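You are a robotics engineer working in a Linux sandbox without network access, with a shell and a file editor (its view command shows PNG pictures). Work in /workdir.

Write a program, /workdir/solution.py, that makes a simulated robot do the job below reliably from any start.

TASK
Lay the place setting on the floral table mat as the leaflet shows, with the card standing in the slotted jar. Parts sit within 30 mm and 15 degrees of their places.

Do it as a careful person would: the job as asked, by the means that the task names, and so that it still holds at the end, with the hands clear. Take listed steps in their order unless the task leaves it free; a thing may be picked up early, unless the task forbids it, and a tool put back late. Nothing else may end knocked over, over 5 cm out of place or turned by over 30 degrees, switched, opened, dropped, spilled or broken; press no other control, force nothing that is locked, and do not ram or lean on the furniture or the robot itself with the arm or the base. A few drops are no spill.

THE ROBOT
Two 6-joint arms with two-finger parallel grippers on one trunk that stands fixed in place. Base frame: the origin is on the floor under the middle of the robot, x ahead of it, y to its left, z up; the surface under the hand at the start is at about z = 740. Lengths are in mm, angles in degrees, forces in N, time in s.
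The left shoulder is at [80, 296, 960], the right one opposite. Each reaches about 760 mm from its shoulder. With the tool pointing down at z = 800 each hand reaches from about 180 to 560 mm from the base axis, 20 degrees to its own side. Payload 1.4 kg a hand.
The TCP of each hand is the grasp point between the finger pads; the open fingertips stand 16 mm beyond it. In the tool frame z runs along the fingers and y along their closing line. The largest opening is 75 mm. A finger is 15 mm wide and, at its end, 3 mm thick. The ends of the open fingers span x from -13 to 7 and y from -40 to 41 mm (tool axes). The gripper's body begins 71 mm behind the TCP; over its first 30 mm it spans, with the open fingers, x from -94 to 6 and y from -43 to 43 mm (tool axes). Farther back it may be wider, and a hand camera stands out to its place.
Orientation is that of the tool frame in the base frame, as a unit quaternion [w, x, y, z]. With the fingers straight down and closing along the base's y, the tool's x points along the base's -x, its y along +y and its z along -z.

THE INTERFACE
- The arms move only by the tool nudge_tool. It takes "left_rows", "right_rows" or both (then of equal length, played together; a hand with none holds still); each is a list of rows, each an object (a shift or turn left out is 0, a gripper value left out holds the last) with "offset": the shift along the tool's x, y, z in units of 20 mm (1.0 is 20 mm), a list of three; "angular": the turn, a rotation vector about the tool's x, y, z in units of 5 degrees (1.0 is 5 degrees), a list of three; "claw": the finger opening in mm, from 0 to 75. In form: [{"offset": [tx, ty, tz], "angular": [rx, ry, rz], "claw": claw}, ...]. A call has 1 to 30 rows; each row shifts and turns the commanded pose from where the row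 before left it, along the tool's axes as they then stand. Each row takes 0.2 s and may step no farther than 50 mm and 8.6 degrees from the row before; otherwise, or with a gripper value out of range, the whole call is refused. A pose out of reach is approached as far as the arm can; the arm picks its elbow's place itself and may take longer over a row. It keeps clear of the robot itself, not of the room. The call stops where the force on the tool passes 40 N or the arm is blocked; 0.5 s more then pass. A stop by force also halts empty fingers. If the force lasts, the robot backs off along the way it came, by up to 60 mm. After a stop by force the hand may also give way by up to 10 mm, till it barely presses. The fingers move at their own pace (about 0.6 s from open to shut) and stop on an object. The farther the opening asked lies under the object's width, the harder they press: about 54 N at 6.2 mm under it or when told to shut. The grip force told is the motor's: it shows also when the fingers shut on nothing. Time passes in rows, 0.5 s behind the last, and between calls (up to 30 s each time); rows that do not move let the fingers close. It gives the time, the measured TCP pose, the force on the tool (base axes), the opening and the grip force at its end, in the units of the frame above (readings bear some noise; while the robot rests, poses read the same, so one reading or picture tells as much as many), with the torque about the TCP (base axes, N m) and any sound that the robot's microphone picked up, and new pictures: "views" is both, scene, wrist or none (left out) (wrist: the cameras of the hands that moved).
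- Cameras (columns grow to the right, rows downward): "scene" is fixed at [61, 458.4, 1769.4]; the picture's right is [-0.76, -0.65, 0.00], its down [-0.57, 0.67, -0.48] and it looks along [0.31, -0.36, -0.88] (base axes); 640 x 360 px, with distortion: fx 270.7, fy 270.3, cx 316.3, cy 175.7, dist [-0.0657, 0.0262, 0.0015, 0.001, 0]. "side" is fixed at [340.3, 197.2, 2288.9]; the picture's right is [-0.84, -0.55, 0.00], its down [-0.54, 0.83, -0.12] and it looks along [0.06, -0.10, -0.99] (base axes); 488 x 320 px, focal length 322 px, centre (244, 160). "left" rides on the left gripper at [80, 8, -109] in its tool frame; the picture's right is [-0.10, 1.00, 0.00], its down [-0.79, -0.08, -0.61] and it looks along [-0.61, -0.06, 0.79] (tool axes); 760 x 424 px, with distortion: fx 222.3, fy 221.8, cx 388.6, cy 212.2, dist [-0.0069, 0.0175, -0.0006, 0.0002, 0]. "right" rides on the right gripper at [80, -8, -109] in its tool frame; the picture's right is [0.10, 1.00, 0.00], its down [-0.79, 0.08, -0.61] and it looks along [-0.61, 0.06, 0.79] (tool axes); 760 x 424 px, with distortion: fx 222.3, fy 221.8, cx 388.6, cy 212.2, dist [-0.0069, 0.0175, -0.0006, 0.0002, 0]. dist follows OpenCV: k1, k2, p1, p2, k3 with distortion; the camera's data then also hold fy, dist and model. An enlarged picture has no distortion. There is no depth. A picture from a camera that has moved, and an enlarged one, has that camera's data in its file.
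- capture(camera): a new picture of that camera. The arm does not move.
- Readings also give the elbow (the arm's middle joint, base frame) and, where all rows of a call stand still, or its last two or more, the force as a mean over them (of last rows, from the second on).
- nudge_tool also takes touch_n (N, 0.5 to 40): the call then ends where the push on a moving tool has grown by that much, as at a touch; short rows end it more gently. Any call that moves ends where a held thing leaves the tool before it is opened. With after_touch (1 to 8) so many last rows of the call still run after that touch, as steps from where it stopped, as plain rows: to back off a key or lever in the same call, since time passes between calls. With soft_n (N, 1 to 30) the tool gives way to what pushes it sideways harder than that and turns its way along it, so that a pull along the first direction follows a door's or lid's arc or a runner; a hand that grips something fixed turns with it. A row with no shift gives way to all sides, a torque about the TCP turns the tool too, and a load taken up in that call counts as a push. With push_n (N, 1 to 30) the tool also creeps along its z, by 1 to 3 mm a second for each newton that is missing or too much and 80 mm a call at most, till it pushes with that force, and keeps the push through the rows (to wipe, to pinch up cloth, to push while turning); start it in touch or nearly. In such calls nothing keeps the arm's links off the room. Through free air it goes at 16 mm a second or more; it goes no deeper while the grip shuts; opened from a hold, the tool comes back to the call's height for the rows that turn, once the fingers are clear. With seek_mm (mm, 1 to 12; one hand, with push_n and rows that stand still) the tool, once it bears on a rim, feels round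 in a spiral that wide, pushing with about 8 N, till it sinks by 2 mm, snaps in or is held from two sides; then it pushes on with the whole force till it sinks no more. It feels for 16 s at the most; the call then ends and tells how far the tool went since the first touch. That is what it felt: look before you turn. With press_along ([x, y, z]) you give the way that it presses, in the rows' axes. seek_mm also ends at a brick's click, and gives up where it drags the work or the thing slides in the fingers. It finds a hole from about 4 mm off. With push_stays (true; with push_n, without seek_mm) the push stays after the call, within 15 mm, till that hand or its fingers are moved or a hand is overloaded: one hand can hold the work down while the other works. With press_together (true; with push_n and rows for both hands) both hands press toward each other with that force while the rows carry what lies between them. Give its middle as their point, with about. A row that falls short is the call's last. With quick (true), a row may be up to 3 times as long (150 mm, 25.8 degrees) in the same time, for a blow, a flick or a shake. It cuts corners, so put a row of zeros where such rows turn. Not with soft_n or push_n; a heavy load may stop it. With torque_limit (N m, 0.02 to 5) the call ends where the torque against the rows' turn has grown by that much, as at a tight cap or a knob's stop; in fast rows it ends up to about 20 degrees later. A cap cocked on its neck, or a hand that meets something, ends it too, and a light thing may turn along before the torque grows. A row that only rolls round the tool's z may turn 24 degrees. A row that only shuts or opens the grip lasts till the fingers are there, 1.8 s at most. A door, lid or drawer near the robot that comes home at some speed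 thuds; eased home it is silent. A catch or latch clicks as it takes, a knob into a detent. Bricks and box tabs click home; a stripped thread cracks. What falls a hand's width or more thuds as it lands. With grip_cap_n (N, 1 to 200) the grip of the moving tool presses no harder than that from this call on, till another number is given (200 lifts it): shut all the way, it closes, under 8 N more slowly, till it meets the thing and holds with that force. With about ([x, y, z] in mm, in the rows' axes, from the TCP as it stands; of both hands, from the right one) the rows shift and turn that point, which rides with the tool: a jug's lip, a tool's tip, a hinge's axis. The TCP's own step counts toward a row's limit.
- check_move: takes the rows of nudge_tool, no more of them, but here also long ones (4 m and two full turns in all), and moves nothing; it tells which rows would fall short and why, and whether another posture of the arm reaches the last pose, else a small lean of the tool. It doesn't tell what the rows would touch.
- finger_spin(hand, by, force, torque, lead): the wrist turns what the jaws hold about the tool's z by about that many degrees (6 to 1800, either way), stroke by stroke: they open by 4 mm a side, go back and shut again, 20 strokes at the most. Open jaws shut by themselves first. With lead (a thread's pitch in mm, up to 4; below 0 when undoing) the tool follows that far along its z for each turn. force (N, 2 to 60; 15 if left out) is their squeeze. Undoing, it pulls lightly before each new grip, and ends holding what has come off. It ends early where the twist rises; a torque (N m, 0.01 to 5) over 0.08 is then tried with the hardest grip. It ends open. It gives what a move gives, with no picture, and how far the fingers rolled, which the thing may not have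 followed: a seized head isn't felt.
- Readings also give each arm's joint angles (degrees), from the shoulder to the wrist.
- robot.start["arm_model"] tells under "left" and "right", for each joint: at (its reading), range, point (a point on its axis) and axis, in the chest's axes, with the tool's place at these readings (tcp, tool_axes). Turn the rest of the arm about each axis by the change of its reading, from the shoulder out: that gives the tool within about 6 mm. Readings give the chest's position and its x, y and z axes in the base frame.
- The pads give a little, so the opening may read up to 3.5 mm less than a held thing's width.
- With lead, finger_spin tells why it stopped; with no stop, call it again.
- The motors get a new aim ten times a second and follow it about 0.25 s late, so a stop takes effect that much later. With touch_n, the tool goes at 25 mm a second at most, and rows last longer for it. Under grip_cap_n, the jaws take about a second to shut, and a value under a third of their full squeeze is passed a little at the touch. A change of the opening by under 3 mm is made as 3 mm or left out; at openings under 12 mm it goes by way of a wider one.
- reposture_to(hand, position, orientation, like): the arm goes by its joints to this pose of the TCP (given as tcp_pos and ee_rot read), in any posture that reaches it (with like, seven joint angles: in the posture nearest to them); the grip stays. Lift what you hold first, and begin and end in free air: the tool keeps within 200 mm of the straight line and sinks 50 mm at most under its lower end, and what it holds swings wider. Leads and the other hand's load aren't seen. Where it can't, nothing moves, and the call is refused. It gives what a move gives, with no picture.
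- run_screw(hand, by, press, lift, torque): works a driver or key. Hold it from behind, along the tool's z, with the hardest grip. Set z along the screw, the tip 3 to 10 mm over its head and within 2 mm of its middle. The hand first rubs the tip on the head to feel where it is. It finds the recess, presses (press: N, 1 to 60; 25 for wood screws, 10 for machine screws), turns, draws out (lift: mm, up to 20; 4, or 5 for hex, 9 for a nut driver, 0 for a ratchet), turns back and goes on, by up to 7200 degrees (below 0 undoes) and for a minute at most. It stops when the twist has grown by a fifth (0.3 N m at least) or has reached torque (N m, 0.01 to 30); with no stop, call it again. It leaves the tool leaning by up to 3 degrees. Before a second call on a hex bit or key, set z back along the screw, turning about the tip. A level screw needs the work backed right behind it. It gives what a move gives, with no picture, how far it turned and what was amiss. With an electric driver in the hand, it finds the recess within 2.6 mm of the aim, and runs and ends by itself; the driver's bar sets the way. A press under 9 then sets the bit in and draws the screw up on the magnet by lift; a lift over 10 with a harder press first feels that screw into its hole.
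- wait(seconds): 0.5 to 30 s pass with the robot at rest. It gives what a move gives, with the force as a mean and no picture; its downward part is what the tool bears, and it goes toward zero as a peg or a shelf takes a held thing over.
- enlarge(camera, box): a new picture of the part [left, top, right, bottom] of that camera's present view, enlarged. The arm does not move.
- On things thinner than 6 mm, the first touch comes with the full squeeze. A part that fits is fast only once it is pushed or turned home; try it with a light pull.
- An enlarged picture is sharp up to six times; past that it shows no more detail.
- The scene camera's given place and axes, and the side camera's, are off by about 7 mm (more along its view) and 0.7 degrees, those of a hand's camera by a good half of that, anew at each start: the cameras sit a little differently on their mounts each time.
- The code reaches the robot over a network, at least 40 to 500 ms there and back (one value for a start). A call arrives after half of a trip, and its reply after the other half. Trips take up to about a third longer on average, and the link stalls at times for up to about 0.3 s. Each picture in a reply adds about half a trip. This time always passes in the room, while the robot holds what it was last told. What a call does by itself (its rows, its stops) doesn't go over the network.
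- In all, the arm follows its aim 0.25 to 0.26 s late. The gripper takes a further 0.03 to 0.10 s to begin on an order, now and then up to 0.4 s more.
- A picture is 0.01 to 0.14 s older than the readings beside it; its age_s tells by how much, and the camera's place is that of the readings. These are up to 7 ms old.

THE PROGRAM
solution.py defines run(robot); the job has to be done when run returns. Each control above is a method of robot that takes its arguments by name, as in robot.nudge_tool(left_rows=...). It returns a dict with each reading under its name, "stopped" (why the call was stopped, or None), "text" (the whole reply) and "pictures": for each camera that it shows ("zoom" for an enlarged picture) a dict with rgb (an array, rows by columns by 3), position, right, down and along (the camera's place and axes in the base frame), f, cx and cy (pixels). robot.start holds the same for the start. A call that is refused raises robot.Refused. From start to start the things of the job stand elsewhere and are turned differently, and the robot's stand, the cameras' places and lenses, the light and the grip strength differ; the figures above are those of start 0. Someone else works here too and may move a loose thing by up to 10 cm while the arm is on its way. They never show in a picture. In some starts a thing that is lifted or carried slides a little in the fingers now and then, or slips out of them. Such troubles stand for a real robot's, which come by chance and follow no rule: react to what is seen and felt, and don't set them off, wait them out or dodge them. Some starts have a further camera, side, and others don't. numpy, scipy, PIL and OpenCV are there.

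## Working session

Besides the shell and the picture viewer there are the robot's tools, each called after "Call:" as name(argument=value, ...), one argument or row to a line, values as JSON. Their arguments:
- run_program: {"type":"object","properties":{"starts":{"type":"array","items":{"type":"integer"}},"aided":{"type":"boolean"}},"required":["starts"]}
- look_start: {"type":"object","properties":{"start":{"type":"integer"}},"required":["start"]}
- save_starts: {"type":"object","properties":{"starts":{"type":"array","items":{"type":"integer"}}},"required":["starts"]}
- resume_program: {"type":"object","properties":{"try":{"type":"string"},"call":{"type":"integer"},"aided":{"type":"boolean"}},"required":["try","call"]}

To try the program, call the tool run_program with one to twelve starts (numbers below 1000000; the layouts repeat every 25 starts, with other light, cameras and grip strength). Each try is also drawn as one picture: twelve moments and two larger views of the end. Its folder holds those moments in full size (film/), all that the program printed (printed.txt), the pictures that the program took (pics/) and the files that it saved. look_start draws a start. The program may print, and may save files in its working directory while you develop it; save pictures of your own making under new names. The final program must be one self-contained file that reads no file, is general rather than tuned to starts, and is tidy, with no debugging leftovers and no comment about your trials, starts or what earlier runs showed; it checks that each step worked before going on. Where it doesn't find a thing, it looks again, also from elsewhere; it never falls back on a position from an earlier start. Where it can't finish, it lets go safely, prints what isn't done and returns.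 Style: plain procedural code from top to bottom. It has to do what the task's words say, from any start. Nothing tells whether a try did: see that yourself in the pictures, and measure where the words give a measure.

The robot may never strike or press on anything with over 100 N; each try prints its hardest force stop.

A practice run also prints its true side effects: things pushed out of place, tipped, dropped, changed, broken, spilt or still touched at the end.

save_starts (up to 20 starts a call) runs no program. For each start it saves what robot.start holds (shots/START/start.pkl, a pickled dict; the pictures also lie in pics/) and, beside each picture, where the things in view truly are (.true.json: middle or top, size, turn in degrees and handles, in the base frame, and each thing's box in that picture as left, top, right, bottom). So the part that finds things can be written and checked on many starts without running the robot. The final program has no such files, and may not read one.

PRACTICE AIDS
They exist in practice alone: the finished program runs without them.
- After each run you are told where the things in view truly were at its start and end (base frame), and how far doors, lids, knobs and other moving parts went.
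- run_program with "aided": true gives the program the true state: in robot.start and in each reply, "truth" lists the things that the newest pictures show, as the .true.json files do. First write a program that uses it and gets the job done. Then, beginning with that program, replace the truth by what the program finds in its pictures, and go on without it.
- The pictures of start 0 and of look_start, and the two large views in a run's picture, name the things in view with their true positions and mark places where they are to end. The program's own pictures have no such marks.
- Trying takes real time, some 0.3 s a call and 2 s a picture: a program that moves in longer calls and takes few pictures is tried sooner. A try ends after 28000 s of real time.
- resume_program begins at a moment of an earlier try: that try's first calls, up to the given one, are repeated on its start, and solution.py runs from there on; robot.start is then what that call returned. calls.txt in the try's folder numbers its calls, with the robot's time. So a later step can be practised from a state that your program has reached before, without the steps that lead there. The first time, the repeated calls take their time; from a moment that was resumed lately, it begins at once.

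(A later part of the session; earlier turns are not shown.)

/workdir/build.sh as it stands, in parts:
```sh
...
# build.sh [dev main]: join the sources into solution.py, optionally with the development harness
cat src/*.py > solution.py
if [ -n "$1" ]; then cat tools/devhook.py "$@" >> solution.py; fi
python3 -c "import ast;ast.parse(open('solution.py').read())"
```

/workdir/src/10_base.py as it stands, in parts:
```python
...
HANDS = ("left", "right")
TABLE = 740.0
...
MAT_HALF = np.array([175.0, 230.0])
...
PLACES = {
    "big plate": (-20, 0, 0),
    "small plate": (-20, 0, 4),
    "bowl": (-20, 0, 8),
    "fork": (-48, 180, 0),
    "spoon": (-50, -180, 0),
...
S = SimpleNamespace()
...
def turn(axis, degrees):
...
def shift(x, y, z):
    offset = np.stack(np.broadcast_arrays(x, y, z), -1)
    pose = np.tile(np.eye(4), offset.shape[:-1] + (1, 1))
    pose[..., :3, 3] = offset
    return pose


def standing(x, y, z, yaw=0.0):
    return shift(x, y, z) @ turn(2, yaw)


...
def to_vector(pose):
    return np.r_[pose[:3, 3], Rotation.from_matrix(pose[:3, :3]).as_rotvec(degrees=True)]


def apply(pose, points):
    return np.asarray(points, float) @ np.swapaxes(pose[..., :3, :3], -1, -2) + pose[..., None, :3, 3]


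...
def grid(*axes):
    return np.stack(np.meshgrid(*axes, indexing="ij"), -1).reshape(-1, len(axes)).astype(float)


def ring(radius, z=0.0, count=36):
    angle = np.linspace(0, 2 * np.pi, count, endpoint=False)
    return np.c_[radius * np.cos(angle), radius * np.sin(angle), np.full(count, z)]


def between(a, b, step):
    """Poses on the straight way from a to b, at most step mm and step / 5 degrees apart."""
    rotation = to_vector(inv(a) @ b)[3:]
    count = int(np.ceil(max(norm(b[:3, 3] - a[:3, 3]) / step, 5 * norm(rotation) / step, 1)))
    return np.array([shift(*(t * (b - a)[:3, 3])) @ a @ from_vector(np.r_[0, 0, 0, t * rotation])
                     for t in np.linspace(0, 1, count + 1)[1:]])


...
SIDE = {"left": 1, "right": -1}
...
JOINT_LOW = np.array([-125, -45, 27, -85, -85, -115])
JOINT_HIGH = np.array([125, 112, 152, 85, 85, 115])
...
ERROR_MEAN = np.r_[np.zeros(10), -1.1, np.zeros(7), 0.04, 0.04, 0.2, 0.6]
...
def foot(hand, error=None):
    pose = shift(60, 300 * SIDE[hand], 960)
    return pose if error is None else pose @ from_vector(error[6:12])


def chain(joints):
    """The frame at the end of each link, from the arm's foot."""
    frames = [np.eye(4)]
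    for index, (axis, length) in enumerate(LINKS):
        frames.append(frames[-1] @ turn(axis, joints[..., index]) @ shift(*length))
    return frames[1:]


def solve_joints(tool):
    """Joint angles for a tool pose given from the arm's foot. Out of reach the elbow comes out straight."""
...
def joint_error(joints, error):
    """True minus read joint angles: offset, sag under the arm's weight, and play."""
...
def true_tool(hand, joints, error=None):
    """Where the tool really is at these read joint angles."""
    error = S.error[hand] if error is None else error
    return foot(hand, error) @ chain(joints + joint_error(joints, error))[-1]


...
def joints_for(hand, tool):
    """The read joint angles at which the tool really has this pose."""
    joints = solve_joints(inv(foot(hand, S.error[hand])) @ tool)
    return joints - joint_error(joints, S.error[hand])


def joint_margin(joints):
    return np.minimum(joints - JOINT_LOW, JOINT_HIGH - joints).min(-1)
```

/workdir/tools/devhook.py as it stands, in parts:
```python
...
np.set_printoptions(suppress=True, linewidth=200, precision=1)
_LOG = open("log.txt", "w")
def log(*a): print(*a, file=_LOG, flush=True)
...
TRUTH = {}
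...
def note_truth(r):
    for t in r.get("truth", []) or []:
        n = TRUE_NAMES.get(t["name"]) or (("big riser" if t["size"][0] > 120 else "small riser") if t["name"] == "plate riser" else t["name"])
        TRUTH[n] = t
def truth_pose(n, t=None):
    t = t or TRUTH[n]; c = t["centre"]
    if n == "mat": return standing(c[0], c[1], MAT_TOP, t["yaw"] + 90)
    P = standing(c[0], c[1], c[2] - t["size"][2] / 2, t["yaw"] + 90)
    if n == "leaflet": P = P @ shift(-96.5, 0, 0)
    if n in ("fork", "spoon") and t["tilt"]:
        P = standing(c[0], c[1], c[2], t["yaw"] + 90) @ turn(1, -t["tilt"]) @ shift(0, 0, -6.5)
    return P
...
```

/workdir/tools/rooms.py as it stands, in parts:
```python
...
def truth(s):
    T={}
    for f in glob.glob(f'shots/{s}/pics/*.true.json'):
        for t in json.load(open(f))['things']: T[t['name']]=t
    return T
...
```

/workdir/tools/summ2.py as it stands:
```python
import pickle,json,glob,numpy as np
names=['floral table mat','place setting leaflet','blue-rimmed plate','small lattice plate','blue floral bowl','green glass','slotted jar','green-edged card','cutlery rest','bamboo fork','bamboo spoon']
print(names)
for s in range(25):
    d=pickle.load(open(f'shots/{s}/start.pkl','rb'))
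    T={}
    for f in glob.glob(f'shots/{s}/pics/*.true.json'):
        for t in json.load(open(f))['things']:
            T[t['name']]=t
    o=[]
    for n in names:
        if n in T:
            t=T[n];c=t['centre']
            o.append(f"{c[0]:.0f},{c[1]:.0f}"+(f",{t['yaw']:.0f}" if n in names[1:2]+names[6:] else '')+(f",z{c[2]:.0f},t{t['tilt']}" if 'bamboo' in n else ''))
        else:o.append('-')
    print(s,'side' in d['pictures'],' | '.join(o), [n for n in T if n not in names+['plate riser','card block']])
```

```bash
cd /workdir && python3 tools/summ2.py; cat shots/5/pics/000_scene.true.json | head -60; ls shots/5/pics; cat tools/zm.py; ls view
```

```text
['floral table mat', 'place setting leaflet', 'blue-rimmed plate', 'small lattice plate', 'blue floral bowl', 'green glass', 'slotted jar', 'green-edged card', 'cutlery rest', 'bamboo fork', 'bamboo spoon']
0 True 366,-50 | - | 298,396 | 328,-393 | 601,-420 | 587,-566 | 513,240,-85 | 580,249,-88 | 533,417,-82 | 506,416,-172,z764,t0 | 702,287,-30,z746,t0 []
1 True 416,-50 | - | 329,330 | 289,-454 | 541,-349 | 708,-473 | 581,233,-110 | 687,182,-111 | 600,418,-88 | 784,195,-57,z746,t0 | 568,407,-8,z764,t2 []
2 True 366,0 | 698,16,-87 | 266,363 | 310,-322 | 588,-337 | 498,-540 | 485,354,-58 | 571,299,-97 | 549,498,-90 | 522,501,180,z764,t0 | 642,466,-175,z746,t0 []
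3 True 416,-50 | - | 305,315 | 278,-356 | 653,-407 | 411,-550 | 538,280,-103 | 645,265,-55 | 530,443,-95 | 504,448,175,z764,t0 | 637,475,147,z746,t0 []
4 True 366,-100 | 726,-93,-88 | 283,332 | 258,-454 | 493,-456 | 366,-649 | 675,191,176 | 539,226,-96 | 570,388,-90 | 543,390,180,z764,t0 | 691,404,-70,z749,t2 []
5 True 366,-50 | 721,-89,-89 | 328,353 | 257,-419 | 513,-355 | 692,-477 | 527,229,-111 | 607,208,-75 | 545,396,-90 | 518,399,180,z764,t0 | 655,314,170,z746,t0 []
6 True 366,50 | - | 298,384 | 298,-300 | 497,-302 | 349,-480 | 535,337,-109 | 658,340,-85 | 616,515,-74 | 589,510,-164,z764,t0 | 660,565,-173,z754,t4 []
7 True 366,0 | - | 292,428 | 241,-366 | 512,-352 | 640,-409 | 481,295,115 | 604,254,-110 | 549,456,-104 | 570,475,-176,z764,t2 | 687,341,-6,z746,t0 []
8 True 366,0 | 684,-19,-85 | 273,429 | 297,-358 | 586,-365 | 601,-563 | 527,277,-86 | 638,271,-116 | 556,506,-103 | 530,515,167,z764,t0 | 640,504,-26,z746,t0 []
9 True 366,-50 | - | 307,369 | 247,-366 | 520,-401 | 418,-568 | 525,226,-104 | 600,261,-86 | 532,430,-89 | 648,393,177,z746,t0 | 559,434,-179,z764,t0 []
10 True 366,0 | - | 298,426 | 302,-419 | 537,-352 | 552,-497 | 682,323,-124 | 554,316,-123 | - | 456,215,-100,z751,t0 | 601,576,-57,z760,t15 []
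11 True 366,0 | - | 260,349 | 317,-333 | 587,-384 | 538,-524 | 441,301,-100 | 611,290,-115 | 493,509,-103 | 467,517,167,z764,t0 | 557,512,3,z757,t6 []
12 True 366,0 | - | 252,439 | 249,-335 | 537,-330 | 610,-539 | 474,306,-62 | 605,303,-112 | 504,482,-103 | 509,216,-89,z751,t0 | 589,505,-34,z749,t3 []
13 True 366,-100 | 725,-100,-90 | 275,314 | 239,-468 | 529,-383 | 601,-571 | 538,187,-64 | 606,200,-90 | 551,345,-90 | 660,316,1,z746,t0 | 524,337,-17,z764,t3 []
14 True 366,50 | - | 318,407 | 289,-357 | 505,-322 | 624,-468 | 536,336,-82 | 621,344,-113 | 558,513,-92 | 676,529,6,z746,t0 | 532,549,-179,z764,t2 []
15 True 366,50 | - | 290,446 | 241,-302 | 569,-300 | 434,-395 | 514,353,-56 | 612,361,-82 | 566,518,-92 | 636,523,101,z750,t2 | 511,256,90,z751,t0 []
16 True 366,-50 | 698,-50,-81 | 286,332 | 289,-397 | 527,-450 | 465,-600 | 619,511,-129 | 614,244,-88 | 516,378,-92 | 482,346,-15,z764,t2 | 700,288,-171,z746,t0 []
17 True 366,0 | 721,-68,-92 | 277,394 | 254,-368 | 494,-313 | 493,-451 | 540,316,-176 | 710,232,-103 | 539,450,-91 | 512,453,179,z764,t0 | 566,453,179,z764,t0 []
18 True 366,-100 | 675,-91,-86 | 325,352 | 271,-479 | 535,-430 | 474,-619 | 741,327,118 | 571,217,-94 | 561,378,-93 | 534,382,177,z764,t0 | 588,380,177,z764,t0 []
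19 True 366,0 | - | 281,351 | 243,-392 | 516,-313 | 460,-505 | 523,286,-69 | 657,286,-93 | 571,461,-109 | 517,492,-18,z746,t0 | 672,408,-93,z749,t3 []
20 True 366,50 | - | 277,475 | 244,-301 | 626,-252 | 512,-455 | 517,359,-64 | 641,363,-107 | 539,537,-77 | 452,215,117,z751,t0 | 586,592,-5,z751,t10 []
21 True 366,50 | - | 327,490 | 275,-320 | 543,-291 | 550,-490 | 588,121,169 | 630,339,-94 | 556,501,-84 | 695,501,-66,z749,t2 | 333,266,81,z751,t0 []
22 True 416,-50 | - | 301,375 | 291,-425 | 576,-366 | 636,-517 | 578,230,-74 | 675,308,-122 | 542,371,-94 | 782,326,-61,z746,t0 | 569,373,176,z764,t0 []
23 True 416,-100 | 722,-101,-87 | 302,308 | 318,-443 | 593,-451 | 729,-523 | 500,271,-100 | 725,185,-99 | 633,358,-82 | 706,396,97,z750,t2 | 458,85,-116,z751,t0 []
24 True 416,-50 | - | 301,342 | 325,-451 | 553,-415 | 621,-581 | 486,225,-86 | 695,220,-69 | - | 512,119,-93,z751,t0 | 715,383,-85,z749,t2 []
{"time_s": 0.0, "things": [{"name": "blue-rimmed plate", "centre": [328.0, 353.0, 780.0], "size": [270.0, 263.0, 20.0], "yaw": -96.0, "tilt": 0, "foot_top_z": [770.0, 790.0], "box": [182, 119, 244, 157]}, {"name": "small lattice plate", "centre": [257.0, -419.0, 780.0], "size": [210.0, 205.0, 20.0], "yaw": -65.0, "tilt": 0, "foot_top_z": [770.0, 790.0], "box": [307, 216, 365, 262]}, {"name": "blue floral bowl", "centre": [513.0, -355.0, 774.0], "size": [132.0, 132.0, 67.0], "yaw": 161.0, "tilt": 0, "foot_top_z": [740.0, 807.0], "box": [349, 177, 382, 206]}, {"name": "bamboo fork", "centre": [518.0, 399.0, 764.0], "size": [26.0, 195.0, 13.0], "yaw": 180.0, "tilt": 0, "foot_top_z": [758.0, 771.0], "box": [225, 110, 254, 129]}, {"name": "bamboo spoon", "centre": [655.0, 314.0, 746.0], "size": [40.0, 193.0, 13.0], "yaw": 170.0, "tilt": 0, "foot_top_z": [740.0, 753.0], "box": [261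, 107, 282, 121]}, {"name": "green glass", "centre": [692.0, -477.0, 790.0], "size": [62.0, 62.0, 100.0], "yaw": 62.0, "tilt": 0, "foot_top_z": [740.0, 840.0], "box": [408, 168, 427, 196]}, {"name": "slotted jar", "centre": [527.0, 229.0, 761.0], "size": [47.0, 46.0, 43.0], "yaw": -111.0, "tilt": 0, "foot_top_z": [740.0, 783.0], "box": [260, 128, 270, 140]}, {"name": "green-edged card", "centre": [607.0, 208.0, 774.0], "size": [80.0, 1.0, 55.0], "yaw": -75.0, "tilt": 0, "foot_top_z": [747.0, 802.0], "box": [273, 118, 285, 129]}, {"name": "plate riser", "centre": [328.0, 353.0, 755.0], "size": [130.0, 130.0, 30.0], "yaw": -96.0, "tilt": 0, "foot_top_z": [740.0, 770.0]}, {"name": "cutlery rest", "centre": [545.0, 396.0, 749.0], "size": [170.0, 100.0, 18.0], "yaw": -90.0, "tilt": 0, "foot_top_z": [740.0, 758.0], "box": [225, 107, 264, 133]}, {"name": "floral table mat", "centre": [366.0, -50.0, 742.0], "size": [460.0, 350.0, 5.0], "yaw": -90.0, "tilt": 0, "foot_top_z": [740.0, 745.0], "box": [223, 140, 349, 230]}, {"name": "card block", "centre": [607.0, 208.0, 750.0], "size": [100.0, 40.0, 20.0], "yaw": -75.0, "tilt": 0, "foot_top_z": [740.0, 760.0], "box": [269, 123, 281, 134]}, {"name": "place setting leaflet", "centre": [721.0, -89.0, 873.0], "size": [420.0, 193.0, 265.0], "yaw": -89.0, "tilt": 0, "foot_top_z": [740.0, 1005.0], "box": [299, 75, 400, 178]}]}000_left.json
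000_left.png
000_left.true.json
000_right.json
000_right.png
000_right.true.json
000_scene.json
000_scene.png
000_scene.true.json
000_side.json
000_side.png
000_side.true.json
import cv2,glob,numpy as np,sys,os
# usage: zm.py rundir pattern cols start count [flip]
d=sys.argv[1]
if d=='last': d=sorted(glob.glob('runs/*'),key=os.path.getmtime)[-1]
f=sorted(glob.glob(d+'/pics/'+sys.argv[2]+'.png'));cols=int(sys.argv[3])
f=f[int(sys.argv[4]):int(sys.argv[4])+int(sys.argv[5])]
ims=[]
for x in f:
    i=cv2.imread(x)
    if i.shape[1]==760 and len(sys.argv)<=6: i=i[::-1,::-1]
    i=cv2.resize(i,(760,424));cv2.putText(i,os.path.basename(x),(3,15),0,.5,(0,255,0));ims.append(i)
while len(ims)%cols: ims.append(np.zeros_like(ims[0]))
cv2.imwrite('view/a.png',np.vstack([np.hstack(ims[i:i+cols]) for i in range(0,len(ims),cols)]))
print(d,len(f))
a.png
b.png
calib.pkl
leaf.png
mont0.png
mont1.png
mont2.png
plan.png
summ.txt
tmpl.png
```

View /workdir/start0/pics/000_scene.png

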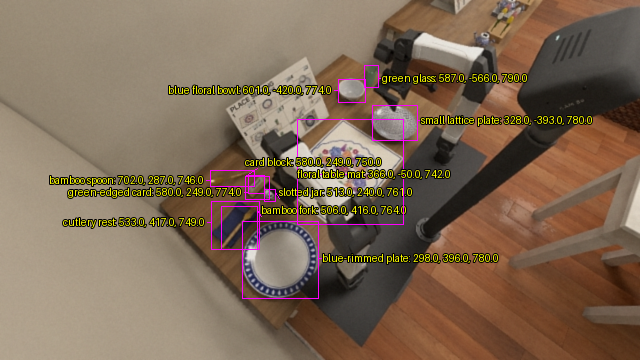

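```bash
cd /workdir && cat tools/summ2.py && for d in runs/*; do echo $d $(ls $d/pics | wc -l); done; cat runs/010_start5/log.txt | head -30; tail -22 runs/010_start5/log.txt
```

```text
import pickle,json,glob,numpy as np
names=['floral table mat','place setting leaflet','blue-rimmed plate','small lattice plate','blue floral bowl','green glass','slotted jar','green-edged card','cutlery rest','bamboo fork','bamboo spoon']
print(names)
for s in range(25):
    d=pickle.load(open(f'shots/{s}/start.pkl','rb'))
    T={}
    for f in glob.glob(f'shots/{s}/pics/*.true.json'):
        for t in json.load(open(f))['things']:
            T[t['name']]=t
    o=[]
    for n in names:
        if n in T:
            t=T[n];c=t['centre']
            o.append(f"{c[0]:.0f},{c[1]:.0f}"+(f",{t['yaw']:.0f}" if n in names[1:2]+names[6:] else '')+(f",z{c[2]:.0f},t{t['tilt']}" if 'bamboo' in n else ''))
        else:o.append('-')
    print(s,'side' in d['pictures'],' | '.join(o), [n for n in T if n not in names+['plate riser','card block']])
runs/002_start1 8
runs/004_start3 16
runs/005_start5 14
runs/006_start5 26
runs/007_start2 104
runs/007_start5 104
runs/007_start7 104
runs/008_start5 52
runs/009_start2 24
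runs/010_start5 40
#1 t2 l n5 [ 260.3  392.5 1010.5] miss [ 1.4 -0.6  0.1] q [ 25. -12. 108.  72.  -0.  -1.] F [1.1, -0.3, 0.8] op 74.9 0.1   
#2 t4 r n6 [ 258.4 -392.5 1010.9] miss [-0.5  0.6  0.6] q [-25. -12. 108.  72.   0.  -0.] F [2.4, -0.9, 1.3] op 74.9 0.1   
#3 t10 l n24 [ 332.2  114.3 1264.2] miss [-0.   1.3 -1.9] q [-45. -15.  75.  67.  -9. 109.] F [-1.1, 0.5, -2.7] op 74.9 0.0   
#4 capture {'camera': 'left'}
#5 t17 l n6 [ 254.8  -32.4 1169.4] miss [-1.3 -0.7  1.4] q [-82.   6.  78.  64. -45.  75.] F [1.4, 3.2, -2.0] op 74.9 0.2   
#6 capture {'camera': 'left'}
#7 t26 l n30 [ 438.4  138.6 1130. ] miss [ -46.9 -104.2  -48.1] q [ -4.  13.  73.  67.  40. -75.] F [-1.7, -0.1, -1.7] op 74.9 0.0   
#8 t28 l n7 [ 484.   241.4 1178. ] miss [-1.4 -1.4 -0.1] q [  14.   15.   73.   66.   59. -111.] F [0.0, -0.4, -0.6] op 74.9 0.1   
#9 capture {'camera': 'left'}
#10 t34 l n15 [ 177.9  -26.6 1119. ] miss [ 1.8 -1.1 -1.2] q [-53.   4.  77.  75.  25. -56.] F [-0.6, 0.4, -0.7] op 74.9 0.1   
#11 capture {'camera': 'left'}
#12 t42 l n21 [ 338.5  340.2 1256.9] miss [ 0.1 -2.8  0.3] q [ 26. -19.  75.  75.  48. 100.] F [-0.1, 0.3, -2.5] op 74.9 0.0   
#13 capture {'camera': 'left'}
#14 t48 l n13 [ 237.4   11.8 1079.4] miss [1.  0.7 0.2] q [-82. -24. 132.  19. -39. 108.] F [0.7, 0.2, 0.9] op 74.9 0.1   
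#15 capture {'camera': 'left'}
#16 t58 l n30 [280.9  50.4 997.6] miss [-24.6 -15.3 -27.8] q [-24. -11. 131.  22.  42. -65.] F [-0.6, -0.5, -1.1] op 74.9 0.0   
#17 t60 l n4 [ 304.6   64.3 1025.2] miss [-0.9 -1.4 -0.2] q [-16.  -9. 131.  22.  52. -88.] F [-2.3, 0.0, -0.4] op 74.9 0.2   
#18 capture {'camera': 'left'}
#19 t67 l n16 [ 263.5  409.7 1057.8] miss [ 0.6 -1.1 -0.7] q [  67.  -21.  121.   85.   46. -112.] F [0.8, 1.5, -0.3] op 74.9 0.0   
#20 capture {'camera': 'left'}
#21 t76 l n22 [ 255.6  395.2 1008.4] miss [-1.4 -0.5 -0.3] q [ 25. -12. 108.  72.   0.  -0.] F [-2.3, -1.6, -2.1] op 74.9 0.0   
#22 t81 r n24 [ 283.4 -111.2 1240.4] miss [ 0.3  1.1 -0.1] q [ 61. -11.  69.  83.  24. -92.] F [0.1, -0.4, -1.5] op 74.9 0.0   
#23 capture {'camera': 'right'}
#24 t94 r n30 [ 316.4 -153.5 1179.9] miss [-13.7   8.9  -7.6] q [  2.  -9.  83.  79. -40.  77.] F [-0.8, -0.6, 0.2] op 74.9 0.1   
#25 t95 r n2 [ 330.  -162.5 1188.2] miss [-0.1 -0.1  0.7] q [ -2.  -9.  84.  78. -44.  89.] F [-0.4, -0.6, -0.3] op 74.9 0.0   
#26 capture {'camera': 'right'}
#27 t108 r n30 [262.5 -70.9 984.9] miss [ 38.6 -52.7   0.9] q [ 68.  -8. 118.  49.  20. -69.] F [-0.1, -1.5, -1.3] op 74.9 0.1   
#28 t110 r n7 [224.1 -19.  983.2] miss [ 0.2 -0.9 -0.9] q [  84.   -7.  126.   43.   35. -106.] F [0.5, -0.1, 0.4] op 74.9 0.0   
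#29 capture {'camera': 'right'}
#30 t121 r n30 [ 188.1  -21.9 1092.7] miss [ 1.   0.3 -3.1] q [ 56. -14.  96.  66.  -2.  86.] F [-0.5, 1.8, 0.7] op 74.9 0.0   
#38 capture {'camera': 'right'}
#39 t154 r n5 [ 501.7  -42.7 1020.6] miss [1.6 1.5 0.1] q [  32.   35.   52.   72.   -8. -109.] F [-1.8, -1.7, -2.1] op 74.9 0.0   
#40 capture {'camera': 'right'}
left [-0.3  0.2  0.2 -0.1 -1.4 -1.2 -3.5 -3.9  0.5 -0.  -1.1 -0.  -3.7 -0.4 -1.   0.  -0.1 -0.   0.   0.1  0.2  0.6]
right [ 0.3  0.2 -0.   2.5  1.8 -4.7  3.5  3.9 -1.3 -0.2 -0.8  0.   3.4 -0.9 -0.6  0.   0.1 -0.   0.   0.   0.2  0.8]
[361.7 -53.4 745.    0.    0.   -0.2] [366.0, -50.0, 742.0] 62.102040768
left 78 78 0.08
left 85 85 0.07
left 75 75 0.22
left 81 81 0.14
left 70 70 0.09
left 86 86 0.2
left 69 69 0.19
left 71 71 0.14
right 86 86 0.15
right 77 77 0.21
right 82 82 0.29
right 81 81 0.2
right 71 71 0.21
right 83 83 0.11
right 79 79 0.28
right 84 84 0.25
```

```bash
cd /workdir && cat > src/20_room.py <<'EOF'
# ---------------------------------------------------------------- shapes and clearance

# Round things: a profile of (radius, height) and its half thickness.
PROFILES = {
    "big plate": (((0, 2), (88, 2), (133, 18)), 2),
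    "small plate": (((0, 2), (62, 2), (103, 18)), 2),
    "big riser": (((0, 15), (52, 15)), 15),
    "small riser": (((0, 15), (42, 15)), 15),
    "bowl": (((0, 3), (26, 3), (47, 24), (58, 46), (64, 65)), 2.5),
    "glass": (((0, 2), (29, 2), (29, 50), (29, 98)), 2),
    "jar": (((0, 20), (0, 22)), 23),
}
# Other things: boxes from their low to their high corner.
BOXES = {
    "fork": (((-97, -6.5, 0), (30, 6.5, 13)), ((30, -13, 0), (98, 13, 10))),
    "spoon": (((-96, -6.5, 0), (32, 6.5, 13)), ((32, -20, 0), (97, 20, 12))),
    "card": (((-1, -40, 0), (1, 40, 55)),),
    "block": (((-20, -50, 0), (20, 50, 20)),),
    "rest": (((-50, -85, 0), (50, 85, 18)),),
    "mat": (((-175, -230, -5), (175, 230, 0)),),
    "table": (((-220, -625, -40), (480, 625, 0)),),
    "trunk": (((-130, -420, 850), (125, 420, 920)), ((-130, -90, 0), (100, 90, 850))),
    "walls": (((-900, 640, -900), (900, 999, 900)), ((495, -999, -900), (999, 999, 900))),
    "unseen": (((-400, -700, 0), (500, 700, 110)), ((205, -320, 0), (500, 320, 280))),
    "leaflet": (((0, -210, 0), (300, 210, 265)),),
}
SUPPORTS = ("table", "mat", "rest")
LEAFLET_LEAN = 27.0
FAR = 40.0


def bounds(name):
    """The low and the high corner of a thing, in its own frame."""
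    if name in PROFILES:
        (radius, height), thickness = PROFILES[name][0][-1], PROFILES[name][1]
        return np.array([-radius - thickness, -radius - thickness, 0]), np.array([radius, radius, height]) + thickness
    return np.min(BOXES[name], axis=(0, 1)), np.max(BOXES[name], axis=(0, 1))


def distance_to(name, local):
    """Distance to a thing from points in its own frame; negative inside."""
    if name in PROFILES:
        profile, thickness = PROFILES[name]
        radius, height = np.hypot(local[..., 0], local[..., 1]), local[..., 2]
        nearest = np.inf
        for (r0, z0), (r1, z1) in zip(profile, profile[1:]):
            t = np.clip(((radius - r0) * (r1 - r0) + (height - z0) * (z1 - z0)) / ((r1 - r0) ** 2 + (z1 - z0) ** 2), 0, 1)
            nearest = np.minimum(nearest, np.hypot(radius - r0 - t * (r1 - r0), height - z0 - t * (z1 - z0)))
        return nearest - thickness
    beyond = [np.maximum(np.array(low) - local, local - np.array(high)) for low, high in BOXES[name]]
    if name == "leaflet":
        beyond[0][..., 0] = -local @ turn(1, LEAFLET_LEAN)[:3, 0]
    return np.min([norm(np.maximum(b, 0), axis=-1) + np.minimum(b.max(-1), 0) for b in beyond], axis=0)


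def surface_points(name):
    """Points that outline a thing, in its own frame."""
    if name == "jar":
        return np.vstack([ring(15, 0, 8), ring(23, 21, 12), ring(15, 43, 8)])
    if name in PROFILES:
        profile, thickness = PROFILES[name]
        return np.vstack([ring(r + thickness, max(z - thickness, 0), 8 + int(r / 4)) for r, z in profile[1:]])
    return np.vstack([grid(*[np.linspace(a, b, 2 + int((b - a) / 25)) for a, b in zip(low, high)])
                      for low, high in BOXES[name]])


def finger_points(opening, side):
    outline = np.array([(7, 16), (-4, 16), (7, 6), (-12, 6), (7, -5), (-21, -5), (7, -17), (-29, -17), (7, -30),
                        (-40, -30), (7, -43), (-25, -43), (-58, -43), (7, -57), (-25, -57), (-60, -57), (-94, -52)])
    inner = np.full(len(outline), opening / 2)
    return np.vstack([np.c_[outline[:, 0], side * y, outline[:, 1]] for y in (inner, inner + 3 + 0.3 * (16 - outline[:, 1]))])


def hand_balls(opening):
    """The hand as balls (x, y, z, radius) in the tool frame; away from the fingertips they include a margin."""
    fingers = np.vstack([finger_points(opening, side) for side in (-1, 1)])
    rail = grid((-91, -60, -28, 3), (-42, -14, 14, 42), (-68, -84))
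    rest = [(-44, 0, -110, 34), (-44, 0, -140, 34), (-44, 0, -170, 36), (-82, 0, -98, 16),
            (10, 0, -124, 14), (35, 0, -124, 14), (60, 0, -124, 14), (87, 0, -117, 22)]
    return np.vstack([np.c_[fingers, np.clip(-fingers[:, 2] / 30, 0, 2)], np.c_[rail, np.full(len(rail), 5)], rest])


def arm_balls(hand, joints, opening):
    """Centres and radii of balls round the hand, what it holds, the wrist and the forearm."""
    error = S.error[hand]
    frames = [foot(hand, error) @ frame for frame in chain(joints + joint_error(joints, error))]
    balls = hand_balls(opening)
    if S.load and S.load.hand == hand:
        points = apply(S.load.pose, surface_points(S.load.name))
        balls = np.vstack([balls, np.c_[points, np.zeros(len(points))]])
    elbow, wrist = frames[1][..., None, :3, 3], frames[2][..., None, :3, 3]
    forearm = elbow + np.array([0, 0.3, 0.55, 0.8, 1])[:, None] * (wrist - elbow)
    centres = [apply(frames[5], balls[:, :3]), apply(frames[3], [(-58, 0, 0), (35, 0, -35)]), forearm]
    return np.concatenate(centres, -2), np.r_[balls[:, 3], 50, 34, 55, 50, 45, 45, 48]


def room_distance(points, names, radii=0.0):
    """Distance from balls to the named things, up to FAR."""
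    radii = np.broadcast_to(radii, points.shape[:-1])
    nearest = np.full(points.shape[:-1], FAR)
    for name in names:
        low, high = bounds(name)
        local = (points - S.things[name][:3, 3]) @ S.things[name][:3, :3]
        near = (np.abs(local - (low + high) / 2) - (high - low) / 2).max(-1) < FAR + radii
        nearest[near] = np.minimum(nearest[near], distance_to(name, local[near]) - radii[near])
    return nearest


def all_but(*names):
    return [name for name in S.things if name not in names]


def clearance(hand, joints, opening, names):
    """How far the arm stays from the named things and from the other arm."""
    centres, radii = arm_balls(hand, joints, opening)
    other = HANDS[hand == "left"]
    others, sizes = arm_balls(other, parked(other), 0)
    big, large = radii > 20, sizes > 20
    gaps = norm(centres[..., big, None, :] - others[large], axis=-1) - radii[big, None] - sizes[large]
    return np.minimum(room_distance(centres, names, radii).min(-1), gaps.min((-1, -2)) - 40)


EOF
cat > src/30_motion.py <<'EOF'
# ---------------------------------------------------------------- moving

def parked(hand):
    return np.array([25.0 * SIDE[hand], -12, 108, 72, 0, 0])


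def read_joints(hand):
    """The joint angles that belong to the last read tool pose."""
    w, x, y, z = S.reading[hand + "_ee_rot"]
    tool = shift(*S.reading[hand + "_tcp_pos"])
    tool[:3, :3] = Rotation.from_quat([x, y, z, w]).as_matrix()
    return solve_joints(inv(foot(hand)) @ tool)


def tool_now(hand):
    return true_tool(hand, read_joints(hand))


def opening_now(hand):
    return max(S.reading[hand + "_opening"], 0.0)


def send(hand, rows, **options):
    """Play rows on one hand. False if the arm was stopped or fell short."""
    for first in range(0, len(rows), 30):
        S.reading = S.robot.nudge_tool(**{hand + "_rows": rows[first:first + 30]}, **options)
        if S.reading["stopped"] or "out of reach" in S.reading["text"]:
            S.aim[hand], S.lead[hand] = read_joints(hand), np.zeros(6)
            return False
    return True


def follow(hand, joints, opening=None, lead=None, **options):
    """Go through these joint angles. The command runs ahead of them by a lead that makes up for the soft joints."""
    leads = np.linspace(S.lead[hand], S.lead[hand] if lead is None else lead, len(joints) + 1)
    corners = chain(np.vstack([S.aim[hand], joints]) + leads)[-1]
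    poses = np.concatenate([corners[:1]] + [between(a, b, 42) for a, b in zip(corners, corners[1:])])
    steps = [to_vector(step) for step in inv(poses[:-1]) @ poses[1:]]
    rows = [{"offset": (step[:3] / 20).tolist(), "angular": (step[3:] / 5).tolist()} for step in steps]
    if opening is not None:
        rows[0]["claw"] = float(opening)
    S.aim[hand], S.lead[hand] = joints[-1], leads[-1]
    return send(hand, rows, **options)


def aim_miss(hand):
    """Where the aim lies from the tool: shift and turn in the tool's axes."""
    return to_vector(inv(tool_now(hand)) @ true_tool(hand, S.aim[hand]))


def settle(hand, tolerance=1.5, tries=3):
    """Take up what the soft joints leave between the aim and the tool."""
    for _ in range(tries):
        miss = aim_miss(hand)
        if norm(miss[:3]) < tolerance and norm(miss[3:]) < 0.8:
            break
        lead = np.clip(S.lead[hand] + 0.85 * (S.aim[hand] - read_joints(hand)), -12, 12)
        if not follow(hand, np.tile(S.aim[hand], (2, 1)), lead=lead):
            return False
    return True


def glide(hand, tool, step=10, **options):
    """Move the tool straight to a true pose."""
    return follow(hand, joints_for(hand, between(true_tool(hand, S.aim[hand]), tool, step)), **options)


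def set_fingers(hand, opening, **options):
    send(hand, [{"claw": float(opening)}], **options)
    return opening_now(hand)


def joint_line(*corners):
    """Joint angles along straight pieces through the corners, in steps that fit one row; gentle with a load."""
    pieces = []
    for a, b in zip(corners, corners[1:]):
        poses = chain(np.linspace(a, b, 9))[-1]
        steps = np.array([to_vector(step) for step in inv(poses[:-1]) @ poses[1:]])
        count = 8 * max(norm(steps[:, :3], axis=1).max() / 38, norm(steps[:, 3:], axis=1).max() / 7.6)
        share = np.linspace(0, 1, int(count * (2.2 if S.load else 1)) + 2)[1:, None]
        pieces.append(a + (b - a) * ((1 - np.cos(np.pi * share)) / 2 if S.load else share))
    return np.vstack(pieces)


def raised(hand, joints, height):
    """Joint angles with the tool higher up and, where that is out of reach, nearer."""
    tool = true_tool(hand, joints)
    inward = foot(hand)[:2, 3] - tool[:2, 3]
    for back in (0, 30, 70):
        higher = joints_for(hand, shift(*(back * inward / norm(inward)), height) @ tool)
        if joint_margin(higher) > 0:
            return higher
    return np.clip(higher, JOINT_LOW, JOINT_HIGH)


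def find_way(hand, start, goal, opening):
    """The lowest clear way between two postures, or None."""
    middle = np.array([(start[0] + goal[0]) / 2, 5, 90, 65, 0, 0])
    heights = ((0, 25), (25, 0), (25, 25), (0, 60), (60, 0), (60, 60), (0, 120), (120, 0), (120, 120))
    routes = [[]] + [[raised(hand, start, a), raised(hand, goal, b)] for a, b in heights]
    if not S.load:
        routes += [[raised(hand, start, a), middle, raised(hand, goal, a)] for a in (0, 50, 120)]
    ends = clearance(hand, np.array([start, goal]), opening, S.things)
    for route in routes:
        corners = [start, *route, goal]
        checked = np.vstack([np.linspace(a, b, 2 + int(np.abs(b - a).max() / 1.5)) for a, b in zip(corners, corners[1:])])
        places = chain(checked)[-1][:, :3, 3]
        needed = np.min([end - 1 + 0.15 * norm(places - places[index], axis=1) for end, index in zip(ends, (0, -1))], axis=0)
        if (clearance(hand, checked, opening, S.things) >= np.minimum(needed, 18)).all():
            return joint_line(*corners)
    return None


def travel(hand, goal, opening=None):
    """Take the hand to these joint angles, with the other hand out of the way."""
    other = HANDS[hand == "left"]
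    if S.working == other:
        park(other)
    S.working = hand
    way = find_way(hand, S.aim[hand], goal, max(opening_now(hand), opening or 0))
    return way is not None and follow(hand, way, opening, lead=None if S.load else np.zeros(6))


def park(hand):
    S.working = None
    for _ in range(3):
        if np.abs(S.aim[hand] - parked(hand)).max() < 1 or travel(hand, parked(hand)):
            break
        follow(hand, joint_line(S.aim[hand], raised(hand, S.aim[hand], 40)))
    S.working = None


EOF
cat > src/60_plan.py <<'EOF'
# ---------------------------------------------------------------- choosing grasps and moves

PLATES = ("big plate", "small plate")
CUTLERY = ("fork", "spoon")
# Width of each part where it is held, and the opening with which the fingers come and go.
GRIPS = {"big plate": (4, 24), "small plate": (4, 24), "bowl": (4, 26), "fork": (13, 32), "spoon": (13, 32),
         "glass": (62, 75), "jar": (46, 70), "card": (1, 26)}
RIM_SLOPE = 20.0
BACK_OFF = 45.0
LIFT = 25.0


def grasps(name):
    """Tool poses in a part's frame as the fingers come to it and as they then hold it, and a cost for each."""
    around, sides, zero = np.arange(0, 360, 10), (0, 180), [0]
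    # Columns: azimuth, grip point (x, y, z), lean, tilt about the closing line, flip, twist and lean forced on the part.
    if name in PLATES:
        radius, height = PROFILES[name][0][-1]
        inset = 8
        rows = grid(around, zero, [radius - inset], [height - inset * np.tan(np.radians(RIM_SLOPE))], [RIM_SLOPE - 90],
                    (-20, 0, 20), sides, zero, zero)
    elif name == "bowl":
        rows = grid(around, zero, [62], [58], [-17], np.arange(-45, 46, 15), sides, zero, zero)
    elif name in ("glass", "jar"):
        rows = grid(around, zero, zero, [78 if name == "glass" else 25], zero, np.arange(-70, 71, 10), zero, zero, zero)
    elif name in CUTLERY:
        rows = grid(sides, (-75, -50, -20, 5), zero, [6.5], (-24, -12, 0, 12, 24), np.arange(-50, 51, 10), zero,
                    (-30, -15, 0, 15, 30), zero)
        rows[:, 1] *= np.cos(np.radians(rows[:, 0]))
    else:
        rows = grid((-90, 90), (-28, -14, 0, 14, 28), zero, [52], zero, np.arange(-60, 61, 15), zero, (-15, 0, 15),
                    np.arange(-40, 41, 10))
    azimuth, x, y, z, lean, tilt, flip, twist, skew = rows.T
    point = turn(2, azimuth) @ shift(x, y, z)
    fingers = turn(0, lean) @ turn(1, 180 + tilt) @ turn(2, flip)
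    cost = np.abs(tilt) / (3 if name in PLATES else 8) + np.abs(twist) + np.abs(skew)
    if name in CUTLERY:
        tips = np.vstack([finger_points(13, side)[[0, 1, 17, 18]] for side in (-1, 1)])
        lowest = apply(point @ fingers, tips)[..., 2].min(-1)
        fingers = fingers @ shift(0, 0, (0.5 - lowest) / fingers[:, 2, 2])
        cost += np.abs(lean) / 2 + np.abs(np.abs(x) - 10) / 8
    elif name == "card":
        cost += np.abs(x) / 5
    return SimpleNamespace(come=point @ turn(2, twist) @ turn(0, skew) @ fingers, hold=point @ fingers, cost=cost)


def with_ends(tools):
    """Grasp poses together with the poses backed off from them and lifted from them."""
    return np.stack([tools, tools @ shift(0, 0, -BACK_OFF), shift(0, 0, LIFT) @ tools], -3)


def stance_cost(hand, name, tools):
    """How awkward it is to take or leave a part with the tool at these poses; infinite where it cannot be done."""
    cost = np.full(tools.shape[:-2], np.inf)
    error = S.error[hand]
    near = joint_margin(solve_joints(inv(foot(hand, error)) @ tools) - error[:6]) > 0
    joints = joints_for(hand, with_ends(tools[near]))
    margin = joint_margin(joints).min(-1)
    room = np.full(len(joints), -1.0)
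    width, opening = GRIPS[name]
    supports = [support for support in SUPPORTS if support in S.things]
    obstacles = all_but(name, *SUPPORTS, *STANDS.get(name, ()))
    for batch in np.array_split(np.flatnonzero(margin > 0), 1 + len(joints) // 1000):
        floor = clearance(hand, joints[batch, 0], width, supports + [s for s in STANDS.get(name, ()) if s in S.things])
        room[batch] = np.where(floor > -2.5, clearance(hand, joints[batch, :2], opening, obstacles).min(-1), -1)
    cost[near] = np.where(room > 1, np.maximum(14 - margin, 0) + 1.5 * np.maximum(16 - room, 0), np.inf)
    return cost


STANDS = {"big plate": ("big riser",), "small plate": ("small riser", "big plate"), "card": ("block", "jar")}


def set_down_tools(name, places, holds):
    """Tool poses for setting a part down. A plate is tipped on its far edge to keep the hand off what is below."""
    tools = places[:, None] @ holds
    if name in PLATES:
        foot_radius = PROFILES[name][0][1][0]
        azimuth = np.degrees(np.arctan2(holds[:, 1, 3], holds[:, 0, 3]))
        edge = turn(2, azimuth) @ shift(-foot_radius, 0, 0)
        tools = places[:, None] @ (edge @ turn(1, -PLATE_TIP[name]) @ inv(edge) @ holds)
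    return tools


PLATE_TIP = {"big plate": 2.5, "small plate": 4.0}


def place_of(name):
    return S.things["mat"] @ shift(*PLACES[name])


def final_poses(name):
    """The poses in which a part counts as laid, and a cost for each."""
    if name in CUTLERY:
        yaws = np.array([-4, 0, 4])
    elif name in ("jar", "card"):
        yaws = np.array([0, 180] if name == "jar" else [0])
    else:
        yaws = np.arange(0, 360, 10)
    return place_of(name) @ turn(2, yaws), np.abs(yaws) * (name in CUTLERY)


def in_the_way(name, pose, names, gap):
    """Which of the named things lie within the gap of the part's outline at this pose, seen from above."""
    outline = cv2.convexHull(apply(pose, surface_points(name))[:, :2].astype(np.float32))
    return [other for other in names
            if max(cv2.pointPolygonTest(outline, tuple(point), True)
                   for point in apply(S.things[other], surface_points(other))[:, :2]) > -gap]


def spare_poses(name):
    """Free poses on the mat or the table where a part can wait, clear of the places that are still to be filled."""
    mat = S.things["mat"]
    spots = grid(np.arange(-170, 331, 50), np.arange(-450, 451, 50), np.arange(0, 360, 30))
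    poses = mat @ standing(spots[:, 0], spots[:, 1], 0, spots[:, 2])
    points = apply(poses, surface_points(name))
    on_mat = (np.abs(apply(inv(mat), points)[..., :2]) - MAT_HALF).max(-1)
    poses[on_mat.min(-1) > 0, 2, 3] = TABLE
    free = (on_mat.max(-1) < -5) | (on_mat.min(-1) > 8)
    free &= (np.abs(apply(inv(S.things["table"]) , points)[..., :2] - (130, 0)) < (320, 590)).all((-1, -2))
    free &= room_distance(points, all_but(name, "mat", "table")).min(-1) > 18
    for other in list(PLACES)[:list(PLACES).index(name) + 1]:
        local = apply(inv(place_of(other)), points)
        free &= distance_to(other, local).min(-1) > (25 if other != name else -FAR)
    return poses[free]


def carry_ends(move):
    """Joint angles with the part lifted from where it was and held over where it goes."""
    return joints_for(move.hand, shift(0, 0, LIFT) @ np.array([move.take, move.leave]))


def can_carry(move):
    pose = S.things.pop(move.name)
    S.load = SimpleNamespace(hand=move.hand, name=move.name, pose=inv(move.hold))
    way = find_way(move.hand, *carry_ends(move), GRIPS[move.name][0])
    S.load, S.things[move.name] = None, pose
    return way is not None


def plan_move(name, goals, goal_cost, steps=3):
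    """The first move of the cheapest chain of moves that takes a part to one of the goals, or None."""
    options = grasps(name)
    takes = S.things[name] @ options.come
    take_cost = {hand: stance_cost(hand, name, takes) + options.cost for hand in HANDS}
    straight = np.isclose(options.come, options.hold).all((-1, -2))
    best = None
    for step in range(steps):
        candidates = []
        for hand in HANDS:
            usable = np.flatnonzero(np.isfinite(take_cost[hand]))
            leaves = set_down_tools(name, goals, options.hold[usable])
            cost = take_cost[hand][usable] + goal_cost[:, None] + stance_cost(hand, name, leaves)
            goal, grasp = np.nonzero(np.isfinite(cost))
            swing = joints_for(hand, leaves[goal, grasp]) - joints_for(hand, takes[usable[grasp]])
            for total, j, i in zip(cost[goal, grasp] + norm(swing, axis=1) / 25, goal, grasp):
                candidates.append(SimpleNamespace(name=name, hand=hand, cost=total, goal=goals[j], leave=leaves[j, i],
                                                  take=takes[usable[i]], come=options.come[usable[i]],
                                                  hold=options.hold[usable[i]], last=step == 0))
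        for move in sorted(candidates, key=lambda move: move.cost)[:12]:
            if (best is None or move.cost < best.cost) and can_carry(move):
                best = move
        if step == steps - 1 or (best is not None and best.cost < 35 * (step + 1)):
            break
        spares, holds = spare_poses(name), options.hold[straight]
        onward = np.full(len(spares), np.inf)
        for hand in HANDS:
            rest = (goal_cost[:, None] + stance_cost(hand, name, goals[:, None] @ holds)).min(0) + options.cost[straight]
            usable = np.argsort(rest)[:min(60, np.isfinite(rest).sum())]
            there = stance_cost(hand, name, spares[:, None] @ holds[usable]) + rest[usable]
            onward = np.minimum(onward, there.min(1, initial=np.inf))
        kept = np.argsort(onward)[:min(250, np.isfinite(onward).sum())]
        goals, goal_cost = spares[kept], onward[kept] + 20
        if not len(kept):
            break
    return best


EOF
cat > tools/offline.py <<'EOF'
"""Offline: load the sources and a layout's truth."""
import glob, json, pickle, sys, time, os
os.chdir('/workdir')
src = "".join(open(f).read() for f in sorted(glob.glob('src/*.py')))
open('view/lib.py','w').write(src)
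exec(compile(src, 'view/lib.py', 'exec'))
hook = open('tools/devhook.py').read().replace('open("log.txt", "w")', 'sys.stdout')
exec(hook)
def layout_truth(s):
    TRUTH.clear()
    for f in glob.glob(f'shots/{s}/pics/*.true.json'):
        note_truth({"truth": json.load(open(f))['things']})
    return dict(TRUTH)
def load_layout(s):
    layout_truth(s)
    S.error = {h: ERROR_MEAN.copy() for h in HANDS}
    S.aim = {h: parked(h) for h in HANDS}; S.lead = {h: np.zeros(6) for h in HANDS}; S.load = None
    S.things = {n: truth_pose(n) for n in TRUTH}
    m = S.things["mat"]
    S.things["trunk"] = np.eye(4); S.things["table"] = S.things["walls"] = shift(0, 0, -5) @ m
    if "leaflet" not in S.things: S.things["leaflet"] = m @ shift(230, 0, -5)
    for p, r in (("big plate", "big riser"), ("small plate", "small riser")): S.things[r] = shift(0, 0, -30) @ S.things[p]
    if "block" not in S.things: S.things["block"] = shift(0, 0, -7) @ S.things["card"]
EOF
cat > tools/plan_all.py <<'EOF'
exec(open('/workdir/tools/offline.py').read())
def describe(m):
    q = joints_for(m.hand, np.array([m.take, m.leave]))
    mis = to_vector(inv(m.hold) @ m.come)[3:]
    return f"{m.name:11s} {m.hand[0]} c{m.cost:4.0f} {'last' if m.last else 'via ' + str(to_vector(m.goal)[[0,1,5]].round())} q{q[0].round().astype(int)}->{q[1].round().astype(int)} mis{norm(mis):.0f}"
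starts = [int(a) for a in sys.argv[2:]] or range(25)
only = sys.argv[1].split(',')
for s in starts:
    load_layout(s)
    for name in ("big plate", "small plate", "bowl", "spoon", "fork", "glass", "jar", "card"):
        if only == ['all'] or name in only:
            for k in range(4):
                t = time.time()
                m = plan_move(name, *final_poses(name), steps=3 if name in ("fork", "spoon", "jar", "glass") else 1)
                print(s, describe(m) if m else name + " NONE", f"{time.time()-t:.1f}s", flush=True)
                if not m or m.last: break
                S.things[name] = m.goal
        S.things[name] = place_of(name)
EOF
python3 tools/plan_all.py all 5 0
```

```text
5 big plate   r c  16 last q[ 49  68  83 -35 -42  72]->[ -6  45 134  -7 -67   9] mis0 0.6s
5 small plate l c   4 last q[-61  75  67 -30  32 -78]->[-18  48 125 -28  61 -39] mis0 0.5s
5 bowl        r c   2 last q[-19  32 111  23  -8  61]->[ 24  21 124  23 -13  46] mis0 1.5s
5 spoon       l c  52 via [446. 300. -90.] q[  4  64  62  28  -4 -77]->[  1  28 133  -5 -10 -89] mis0 5.3s
5 spoon       l c  22 last q[ 2 51 84 59 20 92]->[-64  73  38  49 -12 -64] mis0 1.6s
5 fork        l c   6 last q[ 6 54 75 52  0 96]->[-29  35 113  32   1 -29] mis0 1.2s
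5 glass       r c  10 last q[-19  67  50  15 -16 -14]->[ -1  30 115   5 -42 -49] mis0 0.4s
5 jar         l c   3 last q[-9 57 69 44  2 12]->[-22  54  74  43  -3 -22] mis0 0.3s
5 card        l c   7 last q[-1 65 51 48 43 68]->[-12  42  88  38  44  73] mis0 0.7s
0 big plate   r c  27 last q[ 52  78  60 -18 -48  68]->[ -2  61  93  54 -65 -30] mis0 0.6s
0 small plate l c   4 last q[-55  75  68 -30  32 -78]->[-18  48 125 -28  61 -39] mis0 0.3s
0 bowl        r c   3 last q[-22  51  77  38  -8  61]->[ 23  29 111  33 -16  24] mis0 1.1s
0 spoon       l c  54 via [446. 300.  90.] q[ -1  74  43  33  -7 -64]->[ -8  29 131  -1 -23 -98] mis0 10.7s
0 spoon       l c  19 last q[-15  38 113  20 -13  75]->[-72  68  51  46  -6 103] mis0 2.4s
0 fork        l c   6 last q[ 8 53 76 51  0 90]->[-29  35 113  32   1 -29] mis0 1.2s
0 glass       r c   7 last q[-27  65  46  40   2   2]->[ 10  29 110  12  -5  -9] mis0 0.6s
0 jar         l c   2 last q[-7 54 76 40  0 -2]->[-23  54  73  43  -2 -12] mis0 0.3s
0 card        l c  13 last q[-6 55 65 47 14 82]->[-23  47  73  54  14  66] mis10 0.9s
```

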